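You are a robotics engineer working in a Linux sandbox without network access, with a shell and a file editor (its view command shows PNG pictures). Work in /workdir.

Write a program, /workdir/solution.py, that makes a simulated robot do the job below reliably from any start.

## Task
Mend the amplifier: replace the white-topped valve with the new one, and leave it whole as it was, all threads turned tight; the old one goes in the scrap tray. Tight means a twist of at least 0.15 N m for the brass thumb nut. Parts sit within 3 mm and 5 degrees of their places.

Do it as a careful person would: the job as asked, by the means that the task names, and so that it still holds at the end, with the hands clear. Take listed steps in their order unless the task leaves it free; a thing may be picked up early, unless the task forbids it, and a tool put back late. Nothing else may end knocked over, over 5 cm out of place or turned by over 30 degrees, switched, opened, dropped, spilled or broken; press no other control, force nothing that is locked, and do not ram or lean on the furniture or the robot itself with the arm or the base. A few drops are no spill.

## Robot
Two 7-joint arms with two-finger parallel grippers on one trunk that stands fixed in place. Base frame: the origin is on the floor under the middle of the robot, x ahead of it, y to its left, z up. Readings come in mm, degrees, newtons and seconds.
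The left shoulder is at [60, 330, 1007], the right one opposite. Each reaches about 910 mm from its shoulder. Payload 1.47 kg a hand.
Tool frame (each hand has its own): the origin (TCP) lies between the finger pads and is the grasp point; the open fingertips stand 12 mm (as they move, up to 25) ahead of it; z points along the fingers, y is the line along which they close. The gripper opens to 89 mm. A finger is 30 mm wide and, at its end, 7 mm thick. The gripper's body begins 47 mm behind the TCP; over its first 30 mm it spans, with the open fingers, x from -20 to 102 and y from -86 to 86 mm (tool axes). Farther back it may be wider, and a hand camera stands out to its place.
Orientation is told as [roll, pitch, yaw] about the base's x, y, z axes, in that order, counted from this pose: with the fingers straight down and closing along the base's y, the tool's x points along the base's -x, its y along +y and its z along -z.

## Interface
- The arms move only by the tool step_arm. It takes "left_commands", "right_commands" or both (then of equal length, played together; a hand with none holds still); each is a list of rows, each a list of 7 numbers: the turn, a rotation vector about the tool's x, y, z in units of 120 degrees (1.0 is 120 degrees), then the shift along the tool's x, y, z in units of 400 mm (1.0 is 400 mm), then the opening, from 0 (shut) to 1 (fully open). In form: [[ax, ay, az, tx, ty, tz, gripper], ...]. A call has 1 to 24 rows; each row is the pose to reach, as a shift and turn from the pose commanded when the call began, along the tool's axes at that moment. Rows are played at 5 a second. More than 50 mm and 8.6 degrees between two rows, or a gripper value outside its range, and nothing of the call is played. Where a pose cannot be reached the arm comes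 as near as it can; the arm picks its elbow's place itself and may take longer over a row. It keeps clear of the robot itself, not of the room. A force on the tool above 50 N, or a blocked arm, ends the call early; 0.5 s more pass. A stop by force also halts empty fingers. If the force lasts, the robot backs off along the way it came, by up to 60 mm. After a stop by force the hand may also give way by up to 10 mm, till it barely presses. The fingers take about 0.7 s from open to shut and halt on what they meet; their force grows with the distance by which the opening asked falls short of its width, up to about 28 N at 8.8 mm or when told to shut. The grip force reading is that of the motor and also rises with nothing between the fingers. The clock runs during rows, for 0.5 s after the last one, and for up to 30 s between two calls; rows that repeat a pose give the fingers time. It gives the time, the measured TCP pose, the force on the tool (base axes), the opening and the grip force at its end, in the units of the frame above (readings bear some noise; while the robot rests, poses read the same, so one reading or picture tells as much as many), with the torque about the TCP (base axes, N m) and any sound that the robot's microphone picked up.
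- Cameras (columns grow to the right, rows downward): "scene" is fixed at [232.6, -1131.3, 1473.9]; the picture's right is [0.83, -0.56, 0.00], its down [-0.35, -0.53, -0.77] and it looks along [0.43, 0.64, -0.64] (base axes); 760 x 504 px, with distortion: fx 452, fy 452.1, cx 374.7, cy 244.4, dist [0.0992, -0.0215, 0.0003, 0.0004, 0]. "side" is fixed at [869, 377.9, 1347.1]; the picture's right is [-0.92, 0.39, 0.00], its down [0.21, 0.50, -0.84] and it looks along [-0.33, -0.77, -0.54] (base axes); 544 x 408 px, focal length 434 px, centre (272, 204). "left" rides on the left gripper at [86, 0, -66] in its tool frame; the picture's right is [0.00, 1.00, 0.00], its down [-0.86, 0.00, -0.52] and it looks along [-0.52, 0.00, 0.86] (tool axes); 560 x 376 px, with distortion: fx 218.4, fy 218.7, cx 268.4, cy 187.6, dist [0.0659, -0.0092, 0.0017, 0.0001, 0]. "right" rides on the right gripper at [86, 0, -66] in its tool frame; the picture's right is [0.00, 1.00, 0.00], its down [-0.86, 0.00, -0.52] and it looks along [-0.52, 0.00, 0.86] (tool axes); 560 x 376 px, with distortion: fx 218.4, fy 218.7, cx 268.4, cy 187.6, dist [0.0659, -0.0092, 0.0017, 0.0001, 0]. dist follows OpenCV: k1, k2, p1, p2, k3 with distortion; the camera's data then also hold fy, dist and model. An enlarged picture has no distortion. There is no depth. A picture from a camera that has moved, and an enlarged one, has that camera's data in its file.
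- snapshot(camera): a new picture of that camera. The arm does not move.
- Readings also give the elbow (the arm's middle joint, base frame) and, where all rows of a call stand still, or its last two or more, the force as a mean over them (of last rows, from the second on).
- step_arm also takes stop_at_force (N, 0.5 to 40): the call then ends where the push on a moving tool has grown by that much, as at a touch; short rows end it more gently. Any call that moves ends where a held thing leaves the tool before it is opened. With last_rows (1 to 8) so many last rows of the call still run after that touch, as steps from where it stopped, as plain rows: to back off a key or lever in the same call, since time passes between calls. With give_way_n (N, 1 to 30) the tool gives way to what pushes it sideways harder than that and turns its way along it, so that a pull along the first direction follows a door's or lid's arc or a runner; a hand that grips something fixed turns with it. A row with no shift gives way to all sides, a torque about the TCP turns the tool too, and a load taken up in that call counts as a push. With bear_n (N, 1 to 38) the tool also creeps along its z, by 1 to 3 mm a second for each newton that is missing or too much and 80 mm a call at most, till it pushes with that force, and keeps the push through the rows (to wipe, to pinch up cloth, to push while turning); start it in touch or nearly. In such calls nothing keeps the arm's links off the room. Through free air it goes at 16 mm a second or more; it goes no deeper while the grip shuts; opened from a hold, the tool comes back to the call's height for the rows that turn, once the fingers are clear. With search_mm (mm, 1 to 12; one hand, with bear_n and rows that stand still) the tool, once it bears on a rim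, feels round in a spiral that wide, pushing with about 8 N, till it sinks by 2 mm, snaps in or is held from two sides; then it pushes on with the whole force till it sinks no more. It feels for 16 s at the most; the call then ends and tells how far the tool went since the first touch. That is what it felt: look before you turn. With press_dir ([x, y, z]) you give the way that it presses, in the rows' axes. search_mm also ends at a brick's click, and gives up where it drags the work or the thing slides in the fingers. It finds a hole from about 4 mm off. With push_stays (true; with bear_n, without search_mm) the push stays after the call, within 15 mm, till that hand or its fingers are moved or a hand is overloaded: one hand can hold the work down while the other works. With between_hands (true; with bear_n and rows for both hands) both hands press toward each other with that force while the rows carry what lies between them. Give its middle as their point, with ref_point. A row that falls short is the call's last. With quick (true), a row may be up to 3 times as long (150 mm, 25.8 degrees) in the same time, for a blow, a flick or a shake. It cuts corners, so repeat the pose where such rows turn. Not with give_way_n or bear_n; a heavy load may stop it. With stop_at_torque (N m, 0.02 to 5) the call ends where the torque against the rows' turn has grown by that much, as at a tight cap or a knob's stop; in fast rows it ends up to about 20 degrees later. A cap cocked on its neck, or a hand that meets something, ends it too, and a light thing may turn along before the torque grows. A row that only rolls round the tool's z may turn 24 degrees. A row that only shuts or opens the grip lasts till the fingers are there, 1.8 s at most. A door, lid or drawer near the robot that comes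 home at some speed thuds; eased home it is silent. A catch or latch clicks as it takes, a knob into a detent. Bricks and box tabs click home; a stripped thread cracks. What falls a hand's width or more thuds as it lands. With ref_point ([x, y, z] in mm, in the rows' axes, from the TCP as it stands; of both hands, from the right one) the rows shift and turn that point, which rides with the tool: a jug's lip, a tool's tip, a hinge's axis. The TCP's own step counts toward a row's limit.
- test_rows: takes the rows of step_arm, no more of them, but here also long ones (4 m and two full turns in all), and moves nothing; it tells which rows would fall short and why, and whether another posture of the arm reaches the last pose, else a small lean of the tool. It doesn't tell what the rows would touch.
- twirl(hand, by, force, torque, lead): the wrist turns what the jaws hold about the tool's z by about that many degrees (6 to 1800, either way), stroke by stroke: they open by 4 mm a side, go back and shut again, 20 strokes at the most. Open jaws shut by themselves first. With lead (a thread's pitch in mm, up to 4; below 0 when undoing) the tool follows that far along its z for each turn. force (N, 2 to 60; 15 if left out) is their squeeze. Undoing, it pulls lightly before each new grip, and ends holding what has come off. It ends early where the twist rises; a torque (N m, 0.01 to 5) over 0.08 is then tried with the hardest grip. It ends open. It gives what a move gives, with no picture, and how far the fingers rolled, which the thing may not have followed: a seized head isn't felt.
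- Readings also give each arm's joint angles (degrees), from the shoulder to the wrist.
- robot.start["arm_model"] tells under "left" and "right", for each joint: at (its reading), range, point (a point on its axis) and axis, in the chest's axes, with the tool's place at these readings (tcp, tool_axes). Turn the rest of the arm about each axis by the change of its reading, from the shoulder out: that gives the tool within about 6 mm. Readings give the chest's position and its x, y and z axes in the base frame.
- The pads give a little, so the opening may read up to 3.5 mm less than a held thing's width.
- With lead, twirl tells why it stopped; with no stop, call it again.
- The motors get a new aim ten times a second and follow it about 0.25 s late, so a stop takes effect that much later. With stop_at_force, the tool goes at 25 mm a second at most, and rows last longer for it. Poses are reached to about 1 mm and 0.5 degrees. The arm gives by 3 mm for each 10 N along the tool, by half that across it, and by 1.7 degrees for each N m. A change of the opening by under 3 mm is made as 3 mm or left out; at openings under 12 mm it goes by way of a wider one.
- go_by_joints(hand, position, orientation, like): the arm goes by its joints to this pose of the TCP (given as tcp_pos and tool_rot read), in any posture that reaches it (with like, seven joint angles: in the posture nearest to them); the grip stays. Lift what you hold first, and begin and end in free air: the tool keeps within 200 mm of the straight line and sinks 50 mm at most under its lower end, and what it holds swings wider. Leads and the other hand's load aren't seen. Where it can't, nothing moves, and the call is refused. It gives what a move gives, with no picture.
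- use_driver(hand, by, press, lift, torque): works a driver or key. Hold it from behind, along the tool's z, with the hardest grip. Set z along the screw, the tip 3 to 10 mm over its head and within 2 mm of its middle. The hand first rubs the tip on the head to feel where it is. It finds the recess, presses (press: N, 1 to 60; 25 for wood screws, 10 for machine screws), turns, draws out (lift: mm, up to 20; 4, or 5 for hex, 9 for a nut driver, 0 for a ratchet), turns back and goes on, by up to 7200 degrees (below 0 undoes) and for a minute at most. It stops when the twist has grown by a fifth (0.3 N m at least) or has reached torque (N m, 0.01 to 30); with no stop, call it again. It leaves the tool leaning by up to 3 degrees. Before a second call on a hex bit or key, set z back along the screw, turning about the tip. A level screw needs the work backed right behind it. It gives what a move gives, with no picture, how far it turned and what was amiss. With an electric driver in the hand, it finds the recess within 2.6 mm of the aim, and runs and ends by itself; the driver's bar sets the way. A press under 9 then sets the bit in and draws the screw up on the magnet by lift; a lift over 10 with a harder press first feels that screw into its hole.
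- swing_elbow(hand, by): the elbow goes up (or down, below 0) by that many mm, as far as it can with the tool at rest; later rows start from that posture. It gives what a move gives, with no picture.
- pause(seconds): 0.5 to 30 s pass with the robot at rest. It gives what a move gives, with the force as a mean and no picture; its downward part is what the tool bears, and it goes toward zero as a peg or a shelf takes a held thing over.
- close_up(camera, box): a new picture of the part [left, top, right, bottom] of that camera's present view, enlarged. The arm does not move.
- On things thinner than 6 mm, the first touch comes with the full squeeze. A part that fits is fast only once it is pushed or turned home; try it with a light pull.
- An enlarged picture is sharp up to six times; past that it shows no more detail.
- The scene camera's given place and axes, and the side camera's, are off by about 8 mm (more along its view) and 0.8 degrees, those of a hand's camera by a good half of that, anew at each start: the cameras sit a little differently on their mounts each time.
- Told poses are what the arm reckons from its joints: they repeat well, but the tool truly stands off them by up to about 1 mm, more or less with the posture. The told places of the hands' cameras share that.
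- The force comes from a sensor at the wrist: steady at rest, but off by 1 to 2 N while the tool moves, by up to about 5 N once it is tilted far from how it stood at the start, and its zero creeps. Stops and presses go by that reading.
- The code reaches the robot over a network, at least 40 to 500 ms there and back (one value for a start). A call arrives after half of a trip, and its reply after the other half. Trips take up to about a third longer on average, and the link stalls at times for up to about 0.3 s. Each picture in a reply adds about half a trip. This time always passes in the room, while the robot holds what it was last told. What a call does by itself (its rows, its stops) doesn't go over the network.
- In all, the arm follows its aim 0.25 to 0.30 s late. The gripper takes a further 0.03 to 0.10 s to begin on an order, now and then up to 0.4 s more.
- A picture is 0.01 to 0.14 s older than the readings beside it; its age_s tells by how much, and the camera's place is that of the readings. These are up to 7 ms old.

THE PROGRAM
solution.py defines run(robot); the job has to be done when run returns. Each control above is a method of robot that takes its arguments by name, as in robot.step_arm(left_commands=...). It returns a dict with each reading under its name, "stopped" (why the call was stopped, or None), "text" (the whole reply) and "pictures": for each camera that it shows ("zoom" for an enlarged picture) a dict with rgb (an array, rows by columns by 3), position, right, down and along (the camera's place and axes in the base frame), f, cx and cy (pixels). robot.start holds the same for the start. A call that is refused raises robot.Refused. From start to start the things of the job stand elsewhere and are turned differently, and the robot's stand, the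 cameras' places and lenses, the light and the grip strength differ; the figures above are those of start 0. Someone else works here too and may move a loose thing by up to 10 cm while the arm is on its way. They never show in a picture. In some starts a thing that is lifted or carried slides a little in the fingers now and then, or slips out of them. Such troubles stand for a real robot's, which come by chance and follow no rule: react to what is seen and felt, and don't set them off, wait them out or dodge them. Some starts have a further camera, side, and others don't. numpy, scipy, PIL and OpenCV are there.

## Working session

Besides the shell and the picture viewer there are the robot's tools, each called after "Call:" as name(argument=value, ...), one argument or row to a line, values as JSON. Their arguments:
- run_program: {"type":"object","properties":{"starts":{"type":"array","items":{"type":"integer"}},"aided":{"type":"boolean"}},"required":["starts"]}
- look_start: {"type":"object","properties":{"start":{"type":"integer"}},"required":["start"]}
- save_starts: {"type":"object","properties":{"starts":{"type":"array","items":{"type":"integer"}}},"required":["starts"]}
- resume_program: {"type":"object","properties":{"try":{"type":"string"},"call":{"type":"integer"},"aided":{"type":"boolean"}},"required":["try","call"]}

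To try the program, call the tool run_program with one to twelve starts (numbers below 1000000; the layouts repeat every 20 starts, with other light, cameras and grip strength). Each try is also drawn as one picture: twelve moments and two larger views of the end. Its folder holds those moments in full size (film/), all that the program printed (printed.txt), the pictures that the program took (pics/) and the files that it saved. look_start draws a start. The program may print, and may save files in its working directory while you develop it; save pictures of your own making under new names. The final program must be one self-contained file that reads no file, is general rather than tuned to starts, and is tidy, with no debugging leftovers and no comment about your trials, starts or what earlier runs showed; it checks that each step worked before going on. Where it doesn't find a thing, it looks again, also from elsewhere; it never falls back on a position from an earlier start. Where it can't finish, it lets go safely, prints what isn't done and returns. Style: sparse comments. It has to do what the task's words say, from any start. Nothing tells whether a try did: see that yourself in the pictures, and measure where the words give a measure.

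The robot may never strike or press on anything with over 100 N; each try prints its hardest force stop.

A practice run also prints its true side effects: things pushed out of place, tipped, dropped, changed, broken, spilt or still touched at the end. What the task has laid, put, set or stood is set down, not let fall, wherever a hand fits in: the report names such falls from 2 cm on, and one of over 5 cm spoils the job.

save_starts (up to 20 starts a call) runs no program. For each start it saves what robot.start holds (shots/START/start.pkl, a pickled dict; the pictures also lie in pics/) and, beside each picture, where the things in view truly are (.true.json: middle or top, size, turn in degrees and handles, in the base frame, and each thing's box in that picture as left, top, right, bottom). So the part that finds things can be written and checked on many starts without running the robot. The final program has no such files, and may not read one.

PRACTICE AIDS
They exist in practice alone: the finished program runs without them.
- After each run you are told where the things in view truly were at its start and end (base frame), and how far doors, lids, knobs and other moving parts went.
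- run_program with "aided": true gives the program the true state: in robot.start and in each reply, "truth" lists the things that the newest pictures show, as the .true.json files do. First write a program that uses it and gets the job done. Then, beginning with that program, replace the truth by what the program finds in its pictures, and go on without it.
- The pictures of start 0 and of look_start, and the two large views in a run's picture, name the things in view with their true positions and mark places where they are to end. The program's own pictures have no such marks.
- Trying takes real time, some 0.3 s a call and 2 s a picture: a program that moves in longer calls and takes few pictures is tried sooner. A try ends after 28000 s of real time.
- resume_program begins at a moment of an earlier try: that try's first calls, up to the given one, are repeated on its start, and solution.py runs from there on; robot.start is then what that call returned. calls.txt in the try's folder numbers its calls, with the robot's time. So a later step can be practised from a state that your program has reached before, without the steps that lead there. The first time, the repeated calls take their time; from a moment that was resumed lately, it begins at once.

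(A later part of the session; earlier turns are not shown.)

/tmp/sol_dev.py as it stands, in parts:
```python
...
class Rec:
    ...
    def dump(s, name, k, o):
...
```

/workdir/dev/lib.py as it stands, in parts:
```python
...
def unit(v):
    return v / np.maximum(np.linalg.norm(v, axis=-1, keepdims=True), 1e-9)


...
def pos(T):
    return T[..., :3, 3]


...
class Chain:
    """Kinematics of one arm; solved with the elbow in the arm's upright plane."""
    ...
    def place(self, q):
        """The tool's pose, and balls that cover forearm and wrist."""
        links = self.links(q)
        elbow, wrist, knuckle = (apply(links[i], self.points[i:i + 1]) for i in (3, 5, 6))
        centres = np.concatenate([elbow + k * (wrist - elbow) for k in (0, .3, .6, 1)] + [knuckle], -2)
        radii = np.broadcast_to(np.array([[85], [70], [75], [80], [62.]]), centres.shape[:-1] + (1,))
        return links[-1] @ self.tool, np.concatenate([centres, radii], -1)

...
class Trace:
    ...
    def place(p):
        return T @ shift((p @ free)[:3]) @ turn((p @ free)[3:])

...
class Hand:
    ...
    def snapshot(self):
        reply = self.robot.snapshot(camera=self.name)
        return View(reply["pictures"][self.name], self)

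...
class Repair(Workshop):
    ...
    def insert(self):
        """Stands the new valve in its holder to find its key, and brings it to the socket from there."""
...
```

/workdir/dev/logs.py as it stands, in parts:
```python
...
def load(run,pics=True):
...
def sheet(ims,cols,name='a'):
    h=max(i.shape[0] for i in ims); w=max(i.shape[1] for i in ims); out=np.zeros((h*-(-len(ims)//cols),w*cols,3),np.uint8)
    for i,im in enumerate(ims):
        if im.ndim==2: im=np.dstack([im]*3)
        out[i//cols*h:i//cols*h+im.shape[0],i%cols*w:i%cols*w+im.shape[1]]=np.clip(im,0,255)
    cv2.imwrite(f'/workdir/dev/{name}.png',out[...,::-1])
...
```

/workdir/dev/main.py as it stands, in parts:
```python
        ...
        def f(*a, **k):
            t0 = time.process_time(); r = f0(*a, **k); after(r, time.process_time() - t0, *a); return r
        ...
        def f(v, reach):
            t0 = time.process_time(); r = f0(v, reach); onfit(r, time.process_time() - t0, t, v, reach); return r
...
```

```bash
cd /workdir; awk '{printf "%s:%s:%s ",$1,int($2),substr($4,1,2)}' runs/029_start70/calls.txt | cut -d' ' -f1-70,108-128,160-196,286-357; echo; sed -n '/===== stand/,/===== take off the first/p' runs/030_start70/trace.txt | cut -c1-150 | grep -v "^# fit" | head -50
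```

```text
1:8:go 2:9:st 3:12:go 4:12:sn 5:15:go 6:15:sn 7:18:go 8:19:sn 9:22:go 10:23:sn 11:35:go 12:35:sn 13:38:go 14:39:cl 15:42:go 16:42:sn 17:46:st 18:46:cl 19:49:st 20:50:cl 21:53:st 22:53:cl 23:56:st 24:57:cl 25:60:st 26:61:sn 27:64:go 28:65:cl 29:68:st 30:68:cl 31:71:st 32:72:cl 33:76:st 34:77:st 35:80:go 36:81:st 37:81:sn 38:85:go 39:85:cl 40:91:go 41:95:go 42:97:st 43:100:st 44:100:cl 45:103:st 46:106:st 47:107:st 48:110:st 49:112:st 50:116:go 51:118:go 52:120:st 53:120:cl 54:122:st 55:123:st 56:126:st 57:128:st 58:129:st 59:138:st 60:141:st 61:142:st 62:142:cl 63:144:st 64:147:st 65:149:st 66:152:st 67:154:st 68:158:st 69:159:st 70:163:st 108:256:st 109:256:cl 110:258:st 111:261:st 112:262:st 113:266:st 114:268:st 115:271:st 116:273:st 117:276:st 118:278:st 119:282:st 120:283:st 121:287:st 122:288:st 123:292:st 124:293:st 125:297:st 126:299:st 127:302:st 128:304:st 160:383:st 161:386:st 162:388:go 163:390:st 164:392:st 165:394:st 166:396:st 167:398:st 168:398:cl 169:402:st 170:405:go 171:406:st 172:408:st 173:408:cl 174:410:st 175:412:st 176:414:st 177:417:st 178:419:st 179:423:go 180:425:go 181:428:go 182:429:cl 183:431:st 184:433:st 185:435:st 186:437:st 187:439:st 188:439:cl 189:445:st 190:448:st 191:450:st 192:453:go 193:455:st 194:458:st 195:460:st 196:463:go 286:660:st 287:664:st 288:665:st 289:669:st 290:670:st 291:674:st 292:676:st 293:680:st 294:681:st 295:685:st 296:687:st 297:690:st 298:692:st 299:696:st 300:697:st 301:700:st 302:702:st 303:703:st 304:706:st 305:707:st 306:710:st 307:713:go 308:714:st 309:715:cl 310:717:st 311:720:st 312:722:st 313:724:st 314:727:st 315:730:st 316:731:cl 317:734:st 318:735:st 319:737:st 320:741:st 321:743:st 322:747:st 323:749:st 324:753:st 325:754:st 326:758:st 327:759:st 328:761:st 329:765:st 330:766:st 331:770:st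 332:771:st 333:775:st 334:777:st 335:780:st 336:782:st 337:786:st 338:788:st 339:791:st 340:793:st 341:797:st 342:799:st 343:802:st 344:804:st 345:808:st 346:810:st 347:813:st 348:815:st 349:818:st 350:819:st 351:820:st 352:822:st 353:824:st 354:827:go 

# ===== stand the new valve in its holder
11 48 go_by r travel<<genexpr><face<lookouts<search<find [629.3 -663.2 931.3] [20.4 22.9 -87.6] F [-1.2 0.7 0.9] T [-0.15 -0.11 -0.14] o 88.9  
13 52 go_by r travel<<genexpr><face<glances<recognise<sear [648.0 -676.9 809.1] [-0.1 31.2 -158.3] F [-1.6 1.2 0.3] T [-0.18 -0.2 -0.2] o 88.9  
15 56 go_by r travel<<genexpr><face<lookouts<search<find [625.3 -672.6 931.2] [20.4 22.7 -88.3] F [-1.1 0.7 0.5] T [-0.14 -0.11 -0.14] o 88.9  
17 60 go_by r travel<<genexpr><face<glances<recognise<sear [638.7 -674.5 824.3] [-0.1 31.3 -158.2] F [-1.9 1.2 0.1] T [-0.18 -0.23 -0.19] o 88.9  
19 65 step_ r glide<arch<travel<<genexpr><face<glances [649.8 -668.5 830.3] [2.0 21.4 -157.1] F [-1.6 0.9 0.1] T [-0.15 -0.22 -0.11] o 88.9  
21 70 step_ r glide<arch<travel<<genexpr><face<glances [637.6 -706.6 824.3] [0.0 31.2 -160.7] F [-2.0 1.4 -0.1] T [-0.2 -0.27 -0.2] o 88.9  
23 74 step_ r glide<arch<travel<<genexpr><face<glances [649.1 -700.3 830.0] [1.8 21.5 -159.8] F [-1.7 1.3 0.0] T [-0.19 -0.24 -0.12] o 88.9  
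25 78 step_ r glide<arch<travel<<genexpr><face<lookouts [740.3 -579.4 952.1] [23.0 10.1 -179.7] F [-0.8 1.2 -0.7] T [-0.22 -0.15 0.01] o 88.9  
26 80 step_ r glide<travel<<genexpr><face<lookouts<search [740.1 -581.4 950.2] [23.0 10.1 -179.7] F [-1.2 1.2 -0.8] T [-0.22 -0.19 0.03] o 88.9  
28 84 go_by r travel<<genexpr><face<glances<recognise<sear [653.8 -680.9 824.3] [0.0 31.2 -158.2] F [-1.8 1.3 0.1] T [-0.18 -0.22 -0.19] o 88.9  
30 88 step_ r glide<arch<travel<<genexpr><face<glances [664.4 -674.1 830.3] [1.8 21.2 -157.4] F [-1.7 0.9 0.0] T [-0.12 -0.26 -0.11] o 88.9  
32 93 step_ r glide<arch<travel<<genexpr><face<glances [607.5 -688.3 824.1] [0.1 31.0 -160.6] F [-1.9 1.6 0.0] T [-0.21 -0.26 -0.22] o 88.9  
34 98 step_ r glide<travel<<genexpr><face<lookouts [607.7 -688.1 934.1] [0.2 31.0 -160.6] F [-2.2 1.5 0.0] T [-0.21 -0.3 -0.22] o 88.9  
35 100 step_ r glide<travel<<genexpr><face<lookouts [607.6 -688.0 969.8] [0.2 31.0 -160.6] F [-1.9 1.3 0.3] T [-0.19 -0.24 -0.18] o 88.9  
36 103 go_by r travel<<genexpr><face<lookouts<search<find [624.4 14.2 966.9] [20.5 22.7 -26.2] F [1.0 -1.5 0.8] T [0.15 0.1 0.03] o 88.9  
37 104 step_ r glide<travel<<genexpr><face<lookouts<search [626.9 12.8 931.8] [20.5 22.6 -26.1] F [1.1 -1.3 1.1] T [0.11 0.09 0.02] o 88.9  
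39 108 go_by r travel<<genexpr><face<glances<recognise<sear [631.7 28.8 859.6] [-0.1 31.2 -116.2] F [-0.7 0.1 1.0] T [-0.09 -0.07 -0.09] o 88.9  
# route new valve 5.1 ('right', 'lean 45', array([-16.,   0.,  42.]), 'goal', array([ 692., -665.,  800.]), 'tilt 0') 0.3s
41 114 step_ r glide<travel<take<pick<fetch [582.0 78.5 1078.7] [-0.1 31.1 -116.1] F [-0.8 0.1 0.8] T [-0.06 -0.08 -0.09] o 88.9  
42 119 go_by r travel<take<pick<fetch<into_holder<gather [525.0 -616.5 906.0] [0.3 53.7 131.2] F [-1.9 2.5 -1.6] T [-0.38 -0.29 -0.08] o 88.9  
43 121 step_ r glide<travel<take<pick<fetch<into_holder [592.6 -617.3 795.9] [0.3 53.7 131.1] F [-2.0 2.8 -1.8] T [-0.41 -0.32 -0.07] o 88.9  
44 123 step_ r set_jaws<take<pick<fetch<into_holder<gather [592.9 -617.2 796.1] [0.2 53.7 131.1] F [-2.0 2.6 -1.7] T [-0.39 -0.32 -0.06] o 42.7  
46 126 step_ r glide<take<pick<fetch<into_holder<gather [595.3 -617.6 790.5] [-0.3 55.9 130.6] F [-1.7 2.8 -2.0] T [-0.41 -0.31 -0.1] o 42.7  
47 128 step_ r glide<take<pick<fetch<into_holder<gather [616.6 -642.9 768.0] [-0.3 55.9 130.6] F [-2.0 2.8 -1.7] T [-0.41 -0.3 -0.08] o 42.7 {'_force'
48 130 step_ r set_jaws<take<pick<fetch<into_holder<gather [616.8 -642.7 768.4] [-0.3 56.0 130.6] F [-2.0 2.9 -1.7] T [-0.41 -0.31 -0.09] o 28.7  
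49 133 step_ r lift<pick<fetch<into_holder<gather [617.4 -642.7 813.8] [-0.3 55.9 130.6] F [-1.7 2.8 -2.3] T [-0.4 -0.29 -0.12] o 28.7 {'_force': 22} 
50 135 step_ r glide<travel<overlook<aim_at<into_holder [617.6 -642.1 849.4] [-0.3 55.9 130.6] F [-2.0 3.0 -2.6] T [-0.44 -0.32 -0.11] o 28.7  
# REFUSED go_by_joints it found no way there; nothing moved
52 138 go_by r travel<overlook<aim_at<into_holder<gather [689.4 -674.2 847.3] [-37.8 -1.6 76.3] F [-2.8 2.2 -0.7] T [-0.27 -0.34 -0.2] o 28.7  
53 141 go_by r travel<overlook<aim_at<into_holder<gather [678.5 -673.7 957.0] [0.2 -44.9 34.4] F [-1.7 1.2 0.0] T [-0.17 -0.15 -0.27] o 28.7  
54 143 step_ r glide<travel<overlook<aim_at<into_holder<gat [677.9 -673.8 887.2] [0.2 -44.8 34.4] F [-2.0 1.3 -0.2] T [-0.16 -0.2 -0.3] o 28.7  
# held new valve err [-0.8 -0.5  0.9] yaw 124.7/-146.0 tilt 0.1/1
56 146 step_ r glide<touch<seat<into_holder<gather [678.1 -672.7 871.2] [0.2 -44.9 34.4] F [-1.9 1.4 0.1] T [-0.2 -0.15 -0.29] o 28.7 {'_force': 8} 
57 147 step_ r touch<seat<into_holder<gather [678.0 -672.7 871.1] [0.2 -44.9 34.4] F [-2.0 1.6 0.3] T [-0.23 -0.15 -0.33] o 28.7  
58 150 step_ r glide<touch<seat<into_holder<gather [677.9 -672.9 843.3] [0.2 -44.9 34.4] F [-1.6 1.7 0.8] T [-0.2 -0.16 -0.31] o 28.7 {'_force': 4} st
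59 152 step_ r set_jaws<let_go<into_holder<gather [677.9 -672.9 843.2] [0.2 -44.9 34.4] F [-1.8 1.3 0.5] T [-0.17 -0.16 -0.28] o 42.3  
60 154 step_ r glide<let_go<into_holder<gather [651.1 -691.0 875.3] [0.2 -44.9 34.4] F [-2.0 1.3 0.5] T [-0.18 -0.18 -0.31] o 42.3  
# let go ('new valve', 'err [-1.  -0.7 -0.2] yaw 124.6/-146.0 tilt 0.0/0')
# route bar 6.1 ('right', 'lean 0', array([ 0.,  0., 14.]), 'goal', array([ 720., -120.,  752.]), 'tilt 0') 4.3s
# ===== take off the first nut
```

```bash
cd /workdir; cat > solution.py <<'E'
def run(robot):
    print(robot.start["text"][:1500])
    robot.snapshot(camera="scene"); robot.snapshot(camera="side"); robot.snapshot(camera="right")
E
```

```text
(no output)
```

Call:
resume_program(
  try="029_start70",
  call=192,
)

```text
start 70: the program ran to its end; ended at 458 s after 3 calls; force stops 1, the hardest at 56 N; side effects: poweramp is still touched; picture: runs/031_start70/film.png
truly, at the start (base frame, mm): valve power amplifier middle [732.0, -383.0, 821.0], turned -75.0 degrees; retaining bar middle [694.0, -394.0, 884.0], turned -75.0 degrees; valve middle [684.0, -359.0, 840.0], turned -75.0 degrees; valve middle [647.0, -677.0, 761.0], turned 128.0 degrees; brass thumb nut middle [672.0, -315.0, 897.0], turned -75.0 degrees; brass thumb nut middle [715.0, -473.0, 897.0], turned -75.0 degrees; white-topped valve middle [703.0, -428.0, 840.0], turned -75.0 degrees; poweramp scrap top [647.0, 64.0, 744.0], turned -81.0 degrees; scrap tray middle [647.0, 64.0, 755.0], turned -81.0 degrees
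truly, at the end (base frame, mm): valve power amplifier middle [734.0, -386.0, 821.0], turned -74.0 degrees; retaining bar middle [739.0, -143.0, 746.0], turned 12.0 degrees; valve middle [685.0, -362.0, 840.0], turned -74.0 degrees; valve middle [692.0, -665.0, 800.0], turned -134.0 degrees; brass thumb nut middle [621.0, -560.0, 746.0], turned 171.0 degrees; brass thumb nut middle [660.0, -59.0, 746.0], turned 72.0 degrees; white-topped valve middle [655.0, 67.0, 759.0], turned -104.0 degrees; poweramp scrap top [647.0, 64.0, 744.0], turned -81.0 degrees; power amplifier level knob middle [664.0, -480.0, 771.0], turned to 100.0 degrees (shut 0.0, open 270.0); power amplifier presence knob middle [677.0, -523.0, 771.0], turned to 100.0 degrees (shut 0.0, open 270.0); valve holder middle [692.0, -664.0, 752.0], turned -85.0 degrees; amplifier leaflet middle [1015.0, -402.0, 873.0], turned -84.0 degrees; scrap tray middle [647.0, 64.0, 755.0], turned -81.0 degrees
truly, parts that move: power amplifier level knob turns from 0 (shut) to 270 (open) degrees: 100 at the start, 100 to 100 on the way, 100 at the end; power amplifier presence knob turns from 0 (shut) to 270 (open) degrees: 100 at the start, 100 to 100 on the way, 100 at the end
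clock: 456.4
left_tcp_pos: [316.7, 465.7, 1156.2]
left_tool_rot: [0.0, -0.1, -151.9]
left_contact_force: [-0.7, 0.4, -0.6]
left_wrist_torque: [-0.04, -0.07, 0.02]
left_opening: 88.9
left_grip_force: 0.1
left_joint angles: [-27.4, -32.8, -0.3, 115.3, -0.1, 97.6, 0.4]
left_elbow: [-42.0, 277.1, 1281.9]
right_tcp_pos: [610.3, -344.8, 857.8]
right_tool_rot: [-13.0, -16.4, -62.9]
right_contact_force: [-2.7, 3.3, 0.1]
right_wrist_torque: [-0.23, -0.14, 0.24]
right_opening: 42.3
right_grip_force: 0.0
right_joint angles: [15.8, 27.2, -11.8, 100.4, -16.7, 60.3, -101.0]
right_elbow: [236.0, -292.0, 1244.0]
chest position: [0.0, 0.1, 1006.8]
chest axes: [[1.0, -0.0003, 0.0001], [0.0003, 1.0, -0.0001], [-0.0001, 0.0001, 1.0]]
stops so far: 1, the hardest at 56 N
stopped (right hand): the force on the tool passed its limit at 56 N (the readings are from after the stop); the commanded pose is now the measured one
```

```bash
cd /workdir; cat > /tmp/a.py <<'E'
import sys; sys.path.insert(0,'dev')
from logs import *; import lib as L; from lib import *
np.set_printoptions(precision=1,suppress=True,linewidth=150)
R=load('030_start70',False); st=R[0][3]; ch=Chain(st['arm_model']['right'],np.array(st['chest position']))
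for n,name,k,o,s,tag in R:
    if n in (184,190,192,193,194,195) and 'right_tcp_pos' in o: print(n,name,np.array(o['right_tcp_pos']),np.array(o['right_joint angles']),np.array(k.get('like',0)),o['clock'])
    if n==194: q0=np.array(o['right_joint angles'])
    if n==195: q1=np.array(k['like']); q2=np.array(o['right_joint angles']); print(o['text'][-300:])
for t in np.linspace(0,1,11):
    q=q0+t*(q1-q0); print('%.1f'%t,q,pos(ch.place(q)[0]))
print(pos(ch.place(np.array([15.8, 27.2, -11.8, 100.4, -16.7, 60.3, -101.0]))[0]))
E
python /tmp/a.py
```

```text
184 go_by_joints [630.3  69.  837.7] [ 45.9  44.5   0.5  86.  -69.4  51.5 -64.9] [ 46.2  44.5   0.   86.1 -69.2  51.1 -65.1] 449.8
190 step_arm [596.1  83.3 823.2] [ 49.   44.    0.9  89.  -70.   53.2 -60.6] 0 459.7
192 step_arm [ 526.1   83.9 1042.9] [ 51.5  19.3   6.9  93.2 -58.6  69.4 -77.6] 0 468.5
193 step_arm [ 455.3   83.4 1042.8] [ 55.2  12.7  10.  101.5 -57.5  73.7 -72.3] 0 471.6
194 step_arm [ 385.1   83.3 1042.8] [ 59.1   7.9  13.8 106.9 -55.1  79.  -67.5] 0 474.0
195 go_by_joints [ 562.7 -706.2  854.1] [ -57.1   46.8   -0.1   87.5   73.3   79.4 -126.6] [ -57.2   46.9    0.    87.5   73.5   79.4 -126.5] 478.4
, -0.3]
right_wrist_torque: [-0.12, -0.09, -0.43]
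right_opening: 43.0
right_grip_force: 0.1
right_joint angles: [-57.1, 46.8, -0.1, 87.5, 73.3, 79.4, -126.6]
right_elbow: [195.0, -540.1, 1169.1]
chest position: [0.0, 0.1, 1006.8]
chest axes: [[1.0, -0.0002, 0.0], [0.0002, 1.0, 0.0], [0.0, 0.0, 1.0]]
0.0 [ 59.1   7.9  13.8 106.9 -55.1  79.  -67.5] [ 385.2   83.7 1042.8]
0.1 [ 47.5  11.8  12.4 105.  -42.2  79.  -73.4] [436.5  11.2 987.9]
0.2 [ 35.8  15.7  11.  103.  -29.4  79.1 -79.3] [468.4 -57.6 942. ]
0.3 [ 24.2  19.6   9.7 101.1 -16.5  79.1 -85.2] [ 489.4 -118.5  905.7]
0.4 [ 12.6  23.5   8.3  99.2  -3.7  79.1 -91.1] [ 508.1 -172.9  879.1]
0.5 [  1.   27.4   6.9  97.2   9.2  79.2 -97. ] [ 530.2 -226.5  861.4]
0.6 [ -10.7   31.3    5.5   95.3   22.    79.2 -102.9] [ 556.6 -287.6  851.5]
0.7 [ -22.3   35.2    4.1   93.3   34.9   79.3 -108.8] [ 583.1 -363.9  847.6]
0.8 [ -33.9   39.1    2.8   91.4   47.8   79.3 -114.7] [ 600.7 -460.3  847.8]
0.9 [ -45.6   43.     1.4   89.5   60.6   79.3 -120.6] [ 597.9 -576.5  850.4]
1.0 [ -57.2   46.9    0.    87.5   73.5   79.4 -126.5] [ 563.2 -706.2  853.4]
[ 610.2 -344.5  856.9]
```

Call:
resume_program(
  try="029_start70",
  call=191,
)

```text
start 70: the program ran to its end; ended at 455 s after 3 calls; force stops 0; side effects: none; picture: runs/032_start70/film.png
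truly, at the start (base frame, mm): valve power amplifier middle [732.0, -383.0, 821.0], turned -75.0 degrees; retaining bar middle [694.0, -394.0, 884.0], turned -75.0 degrees; valve middle [684.0, -359.0, 840.0], turned -75.0 degrees; valve middle [647.0, -677.0, 761.0], turned 128.0 degrees; brass thumb nut middle [672.0, -315.0, 897.0], turned -75.0 degrees; brass thumb nut middle [715.0, -473.0, 897.0], turned -75.0 degrees; white-topped valve middle [703.0, -428.0, 840.0], turned -75.0 degrees; poweramp scrap top [647.0, 64.0, 744.0], turned -81.0 degrees; scrap tray middle [647.0, 64.0, 755.0], turned -81.0 degrees
truly, at the end (base frame, mm): valve power amplifier middle [732.0, -383.0, 821.0], turned -75.0 degrees; retaining bar middle [739.0, -143.0, 746.0], turned 12.0 degrees; valve middle [684.0, -359.0, 840.0], turned -75.0 degrees; valve middle [692.0, -665.0, 800.0], turned -134.0 degrees; brass thumb nut middle [621.0, -560.0, 746.0], turned 171.0 degrees; brass thumb nut middle [660.0, -59.0, 746.0], turned 72.0 degrees; white-topped valve middle [655.0, 67.0, 759.0], turned -104.0 degrees; poweramp scrap top [647.0, 64.0, 744.0], turned -81.0 degrees; scrap tray middle [647.0, 64.0, 755.0], turned -81.0 degrees
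truly, parts that move: power amplifier level knob turns from 0 (shut) to 270 (open) degrees: 100 at the start, 100 to 100 on the way, 100 at the end; power amplifier presence knob turns from 0 (shut) to 270 (open) degrees: 100 at the start, 100 to 100 on the way, 100 at the end
clock: 453.2
left_tcp_pos: [316.1, 466.2, 1156.5]
left_tool_rot: [0.1, -0.1, -151.9]
left_contact_force: [-0.7, 0.1, -0.1]
left_wrist_torque: [0.0, -0.08, 0.01]
left_opening: 88.9
left_grip_force: 0.1
left_joint angles: [-27.5, -32.9, -0.4, 115.3, -0.1, 97.6, 0.3]
left_elbow: [-42.0, 277.1, 1281.9]
right_tcp_pos: [475.0, -7.8, 924.8]
right_tool_rot: [0.3, -52.2, -21.5]
right_contact_force: [-2.5, 3.7, -1.5]
right_wrist_torque: [-0.43, -0.39, -0.35]
right_opening: 42.3
right_grip_force: 0.0
right_joint angles: [50.8, 8.9, 3.6, 124.8, -68.7, 55.9, -57.8]
right_elbow: [119.0, -252.0, 1288.0]
right joints allow a turn about the tool's z of: [230.0, -110.0]
chest position: [0.0, 0.1, 1006.8]
chest axes: [[1.0, 0.0, 0.0], [0.0, 1.0, 0.0], [0.0, 0.0, 1.0]]
```

```bash
cd /workdir; cat > /tmp/a.py <<'E'
import sys,os; sys.path.insert(0,'dev')
from logs import *; import lib as L; from lib import *
np.set_printoptions(precision=1,suppress=True,linewidth=150)
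rows=[]
for d in sorted(glob.glob('runs/02[0-3]_*')+glob.glob('runs/030*')):
    try: R=load(os.path.basename(d),False)
    except Exception: continue
    st=R[0][3]; ch={h:Chain(st['arm_model'][h],np.array(st['chest position'])) for h in('left','right')}; prev=None; pn=0
    for n,name,k,o,s,tag in R:
        if name=='go_by_joints':
            h=k['hand']; q0=np.array(prev[h+'_joint angles']); q1=np.array(k['like']); q2=np.array(o[h+'_joint angles'])
            P=pos(ch[h].place(np.linspace(q0,q1,41))[0]); a,b=P[0],P[-1]; u=unit(b-a); t=np.clip((P-a)@u,0,np.linalg.norm(b-a)); dev=np.linalg.norm(P-a-np.outer(t,u),axis=1).max(); sag=min(a[2],b[2])-P[:,2].min()
            rows.append((abs(q2-q1).max(),dev,sag,abs(q1-q0).max(),o['clock']-prev['clock'],n-pn,d[5:],n,q2-q1,bool(o.get('stopped'))))
        if 'left_tcp_pos' in o: prev=o
        pn=n
print(len(rows)); A=np.array([r[:6] for r in rows])
for lo,hi in((0,1),(1,2),(2,4),(4,8),(8,999)): m=(A[:,0]>=lo)&(A[:,0]<hi); print(lo,hi,m.sum(),'dev',A[m,1].max(initial=0),'sag',A[m,2].max(initial=0))
for r in sorted(rows,key=lambda r:-r[0])[:25]: print(np.array(r[:6]),*r[6:])
ok=A[:,0]<3; print('sag top',np.sort(A[ok,2])[-12:],'dev top',np.sort(A[ok,1])[-12:])
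pickle.dump(A,open('/tmp/A.pkl','wb'))
E
python /tmp/a.py; grep -c REFUSED runs/02[13]*/trace.txt | cut -d: -f2 | tr '\n' ' '
```

```text
1927
0 1 879 dev 264.3714776365552 sag 104.56096047458061
1 2 604 dev 225.0239127541227 sag 126.34826137250695
2 4 319 dev 214.5109694605594 sag 120.94070397834389
4 8 93 dev 242.69588879026375 sag 102.33398997524284
8 999 32 dev 165.1662621707762 sag 70.34971955105777
[ 75.1  42.6   0.  238.9   4.2   1. ] 023_start58 297 [-12.2   7.3  -0.3  -3.2   0.2  -4.   75.1] True
[24.5 32.9 26.7 84.8  3.   1. ] 022_start36 462 [-24.5  -0.3  24.3   0.    0.4  -0.5  -0.4] False
[ 23.1  28.3   2.3 189.3   6.5   1. ] 022_start36 375 [ 22.9   0.2 -23.1  -0.2   0.3   0.1  -0.4] False
[22.7 32.3 26.5 84.   2.7  1. ] 022_start36 289 [-22.7  -0.1  22.5  -0.1   0.4  -0.3  -0.5] False
[ 13.4  34.8   0.  281.3   8.5   1. ] 030_start69 13 [ 13.4  -0.1 -13.1  -0.1   0.4   0.1   0.1] False
[ 13.1 165.2  28.8 127.5   4.    1. ] 030_start69 206 [ 12.6  -0.  -13.1   0.1   1.3  -0.1  -0.8] False
[ 12.1 157.7   0.   96.1   3.1   1. ] 023_start40 22 [-11.7  -0.   12.1  -0.2   1.8   0.4  -1.4] False
[12.  12.   0.1 52.3  2.2  1. ] 022_start36 293 [-12.   -0.   12.   -0.2   1.4   0.3  -1. ] False
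[11.6 67.6  4.1 92.5  3.1  1. ] 023_start40 213 [ 11.2  -0.1 -11.6   0.1  -0.5   0.3   0.2] False
[ 11.1 109.6  27.4 117.2   3.4   1. ] 023_start53 234 [ 11.1   0.2 -11.1  -0.1  -0.2  -0.3   0.4] False
[ 11.   25.3   0.  161.6   6.7   1. ] 022_start36 572 [-10.7   0.3  11.   -0.2  -1.1   0.1   0.8] False
[ 10.2 126.5   0.5 111.4   3.3   1. ] 023_start41 22 [-9.5  0.4 10.2 -0.1  2.4 -0.7 -2.5] False
[ 9.9 24.2  0.  52.1  9.6  1. ] 020_start8 11 [ 9.8  0.  -9.9 -0.1  0.5  0.1 -0.4] False
[  9.9  78.8  70.3 136.2   3.8   1. ] 021_start28 227 [-9.3 -0.   9.9 -0.3  1.7  0.3 -1.4] False
[  9.6  22.4   0.  134.7   3.7   1. ] 021_start29 171 [ 9.6 -0.1 -9.5 -0.   0.  -0.4 -0.2] False
[  9.6  80.9  28.6 122.    3.7   1. ] 023_start59 248 [-9.   0.   9.6 -0.1  1.7  0.  -1.8] False
[  9.5   1.4   0.2 255.    6.5   1. ] 020_start5 157 [ 9.1 -0.  -9.5  0.   0.6 -0.2 -0.4] False
[ 9.4 65.6  0.  89.4  8.9  1. ] 022_start35 79 [ 9.4  0.1 -9.3  0.1  0.2 -0.2  0. ] False
[ 9.3 19.9  0.  44.1  9.8  1. ] 021_start23 11 [ 9.3 -0.1 -9.2  0.2  0.7 -0.2 -0.7] False
[  9.   68.9  48.8 115.1   3.4   1. ] 021_start25 225 [-9.  -0.1  8.5  0.  -2.  -0.   1.9] False
[  8.9  89.6  29.8 154.8   4.3   1. ] 022_start36 552 [-8.8  0.1  8.9  0.  -0.4 -0.4  0.1] False
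[  8.8 141.1   0.   93.6  16.2   1. ] 030_start65 30 [ 8.7 -0.1 -8.8  0.1 -0.6 -0.3  0.8] False
[  8.7 105.7  24.5 140.8   4.1   1. ] 021_start28 214 [-8.6  0.   8.7 -0.4  1.4  0.4 -1.1] False
[ 8.6 30.9  0.4 65.9  3.   1. ] 030_start65 273 [ 8.6 -0.2 -8.6 -0.  -0.5  0.4  0.7] False
[  8.5  27.1   2.4 188.1   4.7   1. ] 022_start36 391 [-8.4 -0.1  8.5 -0.1  1.2  0.  -0.7] False
sag top [ 93.8  94.1  95.5  97.7  97.7  98.1  99.4 100.3 100.7 104.6 120.9 126.3] dev top [185.7 186.5 194.6 201.  202.3 202.7 203.5 214.5 222.6 225.  240.7 264.4]
1 1 1 0 1 1 2 0 2 0 3 1 1 2 4 1 2 4 2 1 1 1 0 1 
```

```bash
cd /workdir; cp dev/solution_v1.py solution.py; ls runs/029_start67/pics/*.png | head -24 | xargs -n1 basename | tr '\n' ' '; python - <<'E'
import sys; sys.path.insert(0,'dev')
from logs import *
fs=sorted(glob.glob('runs/029_start67/pics/*.png'))
fs=[f for f in fs if '000_' not in f][:12]
sheet([cv2.putText(cv2.resize(cv2.imread(f)[...,::-1],(400,268)),f.split('/')[-1][:-4],(5,20),0,.6,(255,255,0),2) for f in fs],4)
E
```

```text
000_left.png 000_right.png 000_scene.png 000_side.png 005_left.png 008_left.png 010_left.png 013_left.png 016_left.png 018_zoom.png 021_left.png 023_zoom.png 030_left.png 032_zoom.png 039_zoom.png 054_zoom.png 062_right.png 064_right.png 067_right.png 069_right.png 076_right.png 078_right.png 080_right.png 083_right.png 
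```

View /workdir/dev/a.png

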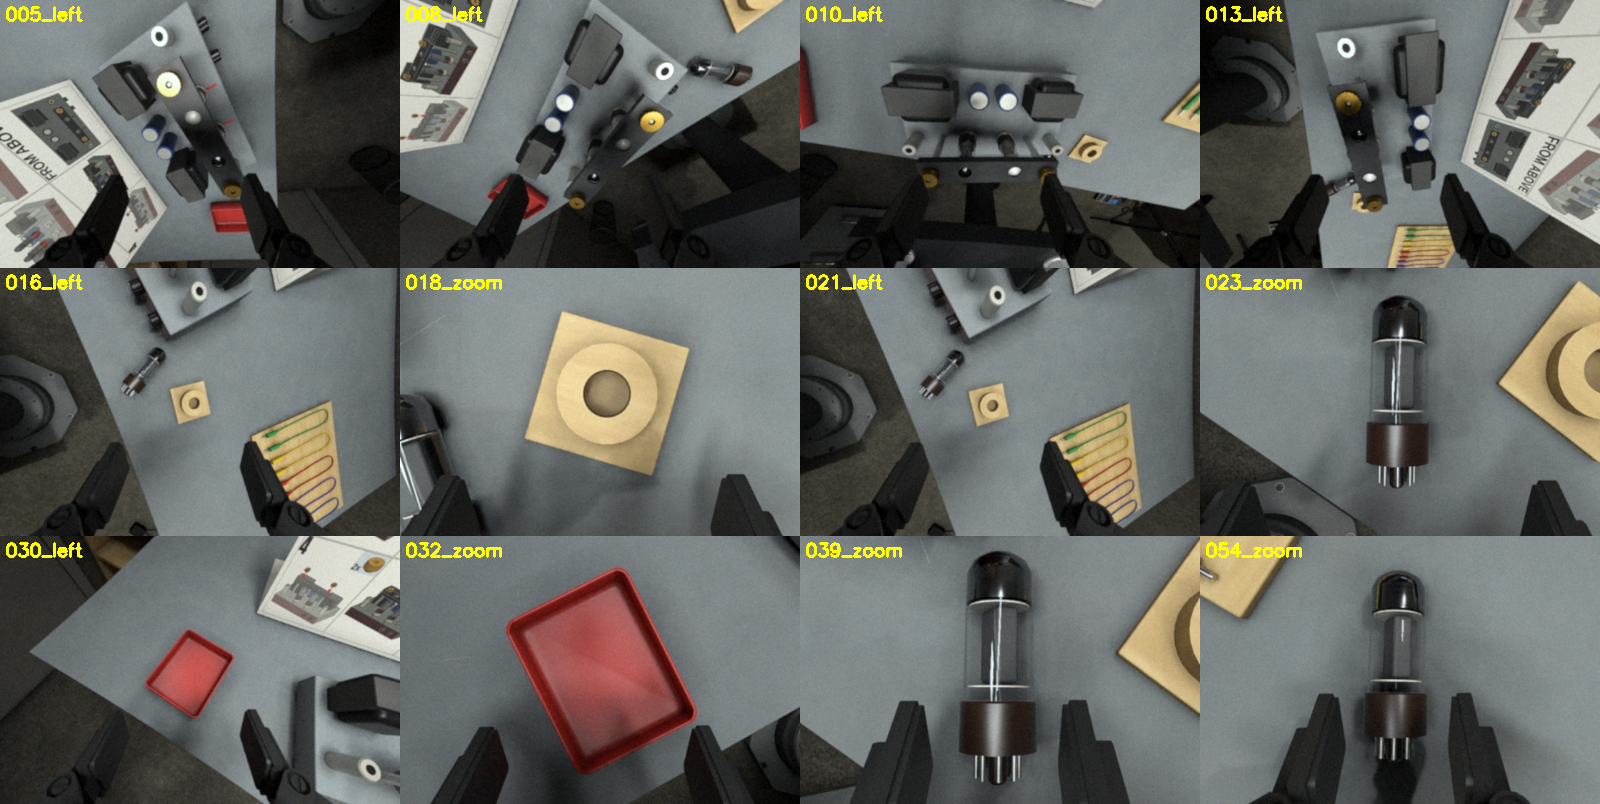

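```bash
cd /workdir; grep -n "observer\|self.use(\|calibrate" src/*.py; cat dev/t_seek.py | cut -c1-220; cat dev/x_slip.py | cut -c1-220
```

```text
src/30_view.py:44:            self.hide_fingers(self.tool, hand.opening, 1 if hand.calibrated else 4)
src/50_hand.py:10:        self.camera, self.calibrated, self.offsets = CAMERA, False, []
src/60_workshop.py:37:        if not hand.calibrated:
src/60_workshop.py:38:            self.calibrate(hand)
src/60_workshop.py:40:    def observer(self, point):
src/60_workshop.py:42:        hand = min(self.hands, key=lambda h: np.linalg.norm(point - h.chain.shoulder) - 130 * h.calibrated)
src/60_workshop.py:43:        self.use(hand)
src/60_workshop.py:46:    def calibrate(self, hand, reach=50):
src/60_workshop.py:82:        hand.calibrated = amp.sure = True
src/60_workshop.py:113:        hand = self.observer(point)
src/60_workshop.py:148:            hand = self.observer(point)
src/60_workshop.py:172:                        self.calibrate(self.observer(pos(spot)))
src/60_workshop.py:236:            take += (hand is not self.working) + 2 * (not hand.calibrated)
src/60_workshop.py:259:        self.use(hand)
src/60_workshop.py:351:        self.use(hand)
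src/70_repair.py:90:        self.observer(pos(self.bar.pose))
src/70_repair.py:121:                        total = 200 / len(run) + extra + np.mean(cost[run]) + 2 * (not hand.calibrated)
src/70_repair.py:166:        hand = self.observer(pos(valve.pose))
import sys,json,time; sys.path.insert(0,'dev')
from logs import *; import lib as L; from lib import *
np.set_printoptions(precision=0,suppress=True,linewidth=170)
lay=pickle.load(open('dev/layouts.pkl','rb'))
ims=[]
for s in range(20):
    V=start_views(s,L)
    if len(sys.argv)>1: V=[v for v in V if v.cam!='side']
    t0=time.time()
    t=true(V[0],'valve power amplifier')[0]
    A,sa=seek(V,AMP_PATCHES,np.arange(90,271,4.))
    box=[(*pos(A)[:2],yaw_of(A),85,150,10,900)]
    Tr,st=seek(V,TRAY_PATCHES,np.arange(0,180,10.),avoid=box)
    H,sh=seek(V,HOLDER_PATCHES,np.arange(0,90,15.),avoid=box)
    N,sn=seek(V,VALVE_PATCHES,np.arange(0,360,15.),avoid=box)
    Lf,sl=seek(V,LEAFLET_PATCHES,np.arange(100,261,4.),step=8,avoid=box)
    tt=true(V[0],'amplifier leaflet')
    e=lambda T,p:'%4.0f'%np.linalg.norm(pos(T)[:2]-p[:2]) if p is not None else '   ?'
    print('%2d amp'%s,e(A,np.array(t['centre'])),'%3.0f %.2f'%(wrap(yaw_of(A)-t['yaw']+90),sa),'| tray',e(Tr,lay[s]['tray']),'%.2f'%st,'| holder',e(H,lay[s]['holder']),'%.2f'%sh,'| valve',e(N,lay[s]['new']),'%.2f'%sn,'| 
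    if s in(0,5):
        for v in V[:3]:
            ims.append(cv2.resize(np.dstack([v.colours['wood']*255,v.colours['bench']*160+v.colours['paper']*255,v.colours['paper']*255+(1-v.clear)*150.]),(560,376)))
            for p in v.pixels(apply(Lf@up(-740),LEAFLET_PATCHES[0][1]))*560/v.size[0]: cv2.circle(ims[-1],tuple(p.astype(int).tolist()),3,(255,0,0),-1)
sheet(ims,3)

def RESUME(repair, R):
    """practice only: lets things fall so that the recovery gets exercised"""
    rng = np.random.default_rng(int(abs(R.start['left_joint angles'][0] * 100) + R.start['pictures']['scene']['rgb'].sum() % 1000))
    seen, plan = set(), {}
    lift0, play0, joints0 = Workshop.lift, Hand.play, Hand.by_joints
    def drop(hand):
        thing = hand.held; plan.clear(); T = thing.pose
        play0(hand, [hand.aim] * 4, thing.gape + 10); play0(hand, [hand.aim] * 4, 0)
        if hand.opening > 3: play0(hand, [hand.aim] * 3, thing.gape + 10); hand.opening = 0
        hand.stopped = 'the held thing left the tool'
        o = R.snapshot(camera='scene')
        c = [t for t in R.truth if t['name'] == NAMES[thing.name]]
        msg = ['DROP', thing.name, np.round(apply(inv(repair.amp.pose), [pos(T)])[0]).tolist(), '->', *[(np.round(apply(inv(repair.amp.pose), [t['centre']])[0]).tolist(), t['tilt']) for t in c]]
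        R.note(*msg); print(*msg)
    def due(hand):
        if hand.held and 'k' in plan:
            plan['k'] -= 1
            if plan['k'] < 0: drop(hand); return True
    def lift(w, hand, thing, *a):
        key = thing.name, R.tag, thing.parent and thing.parent.name
        plan.clear()
        if key not in seen and key[:2] + (None,) not in seen and rng.random() < ODDS[type(thing).__name__]: plan['k'] = rng.choice(WHEN)
        seen.add(key); lift0(w, hand, thing, *a)
    def play(hand, *a, **k):
        r = play0(hand, *a, **k)
        return False if 'stop_at_force' not in k and 'bear_n' not in k and due(hand) or k.get('stop_at_force') == 22 and due(hand) else r
    def by_joints(hand, *a):
        joints0(hand, *a); due(hand)
    Workshop.lift, Hand.play, Hand.by_joints = lift, play, by_joints
    for name in ('touch', 'let_go'):
        def wrap_(f): return lambda *a, **k: (plan.clear(), f(*a, **k))[1]
        setattr(Workshop, name, wrap_(getattr(Workshop, name)))
ODDS = dict(Nut=.7, Bar=.4, Valve=.35); WHEN = [0, 0, 1, 1, 2, 3]; TRIES = 6
```

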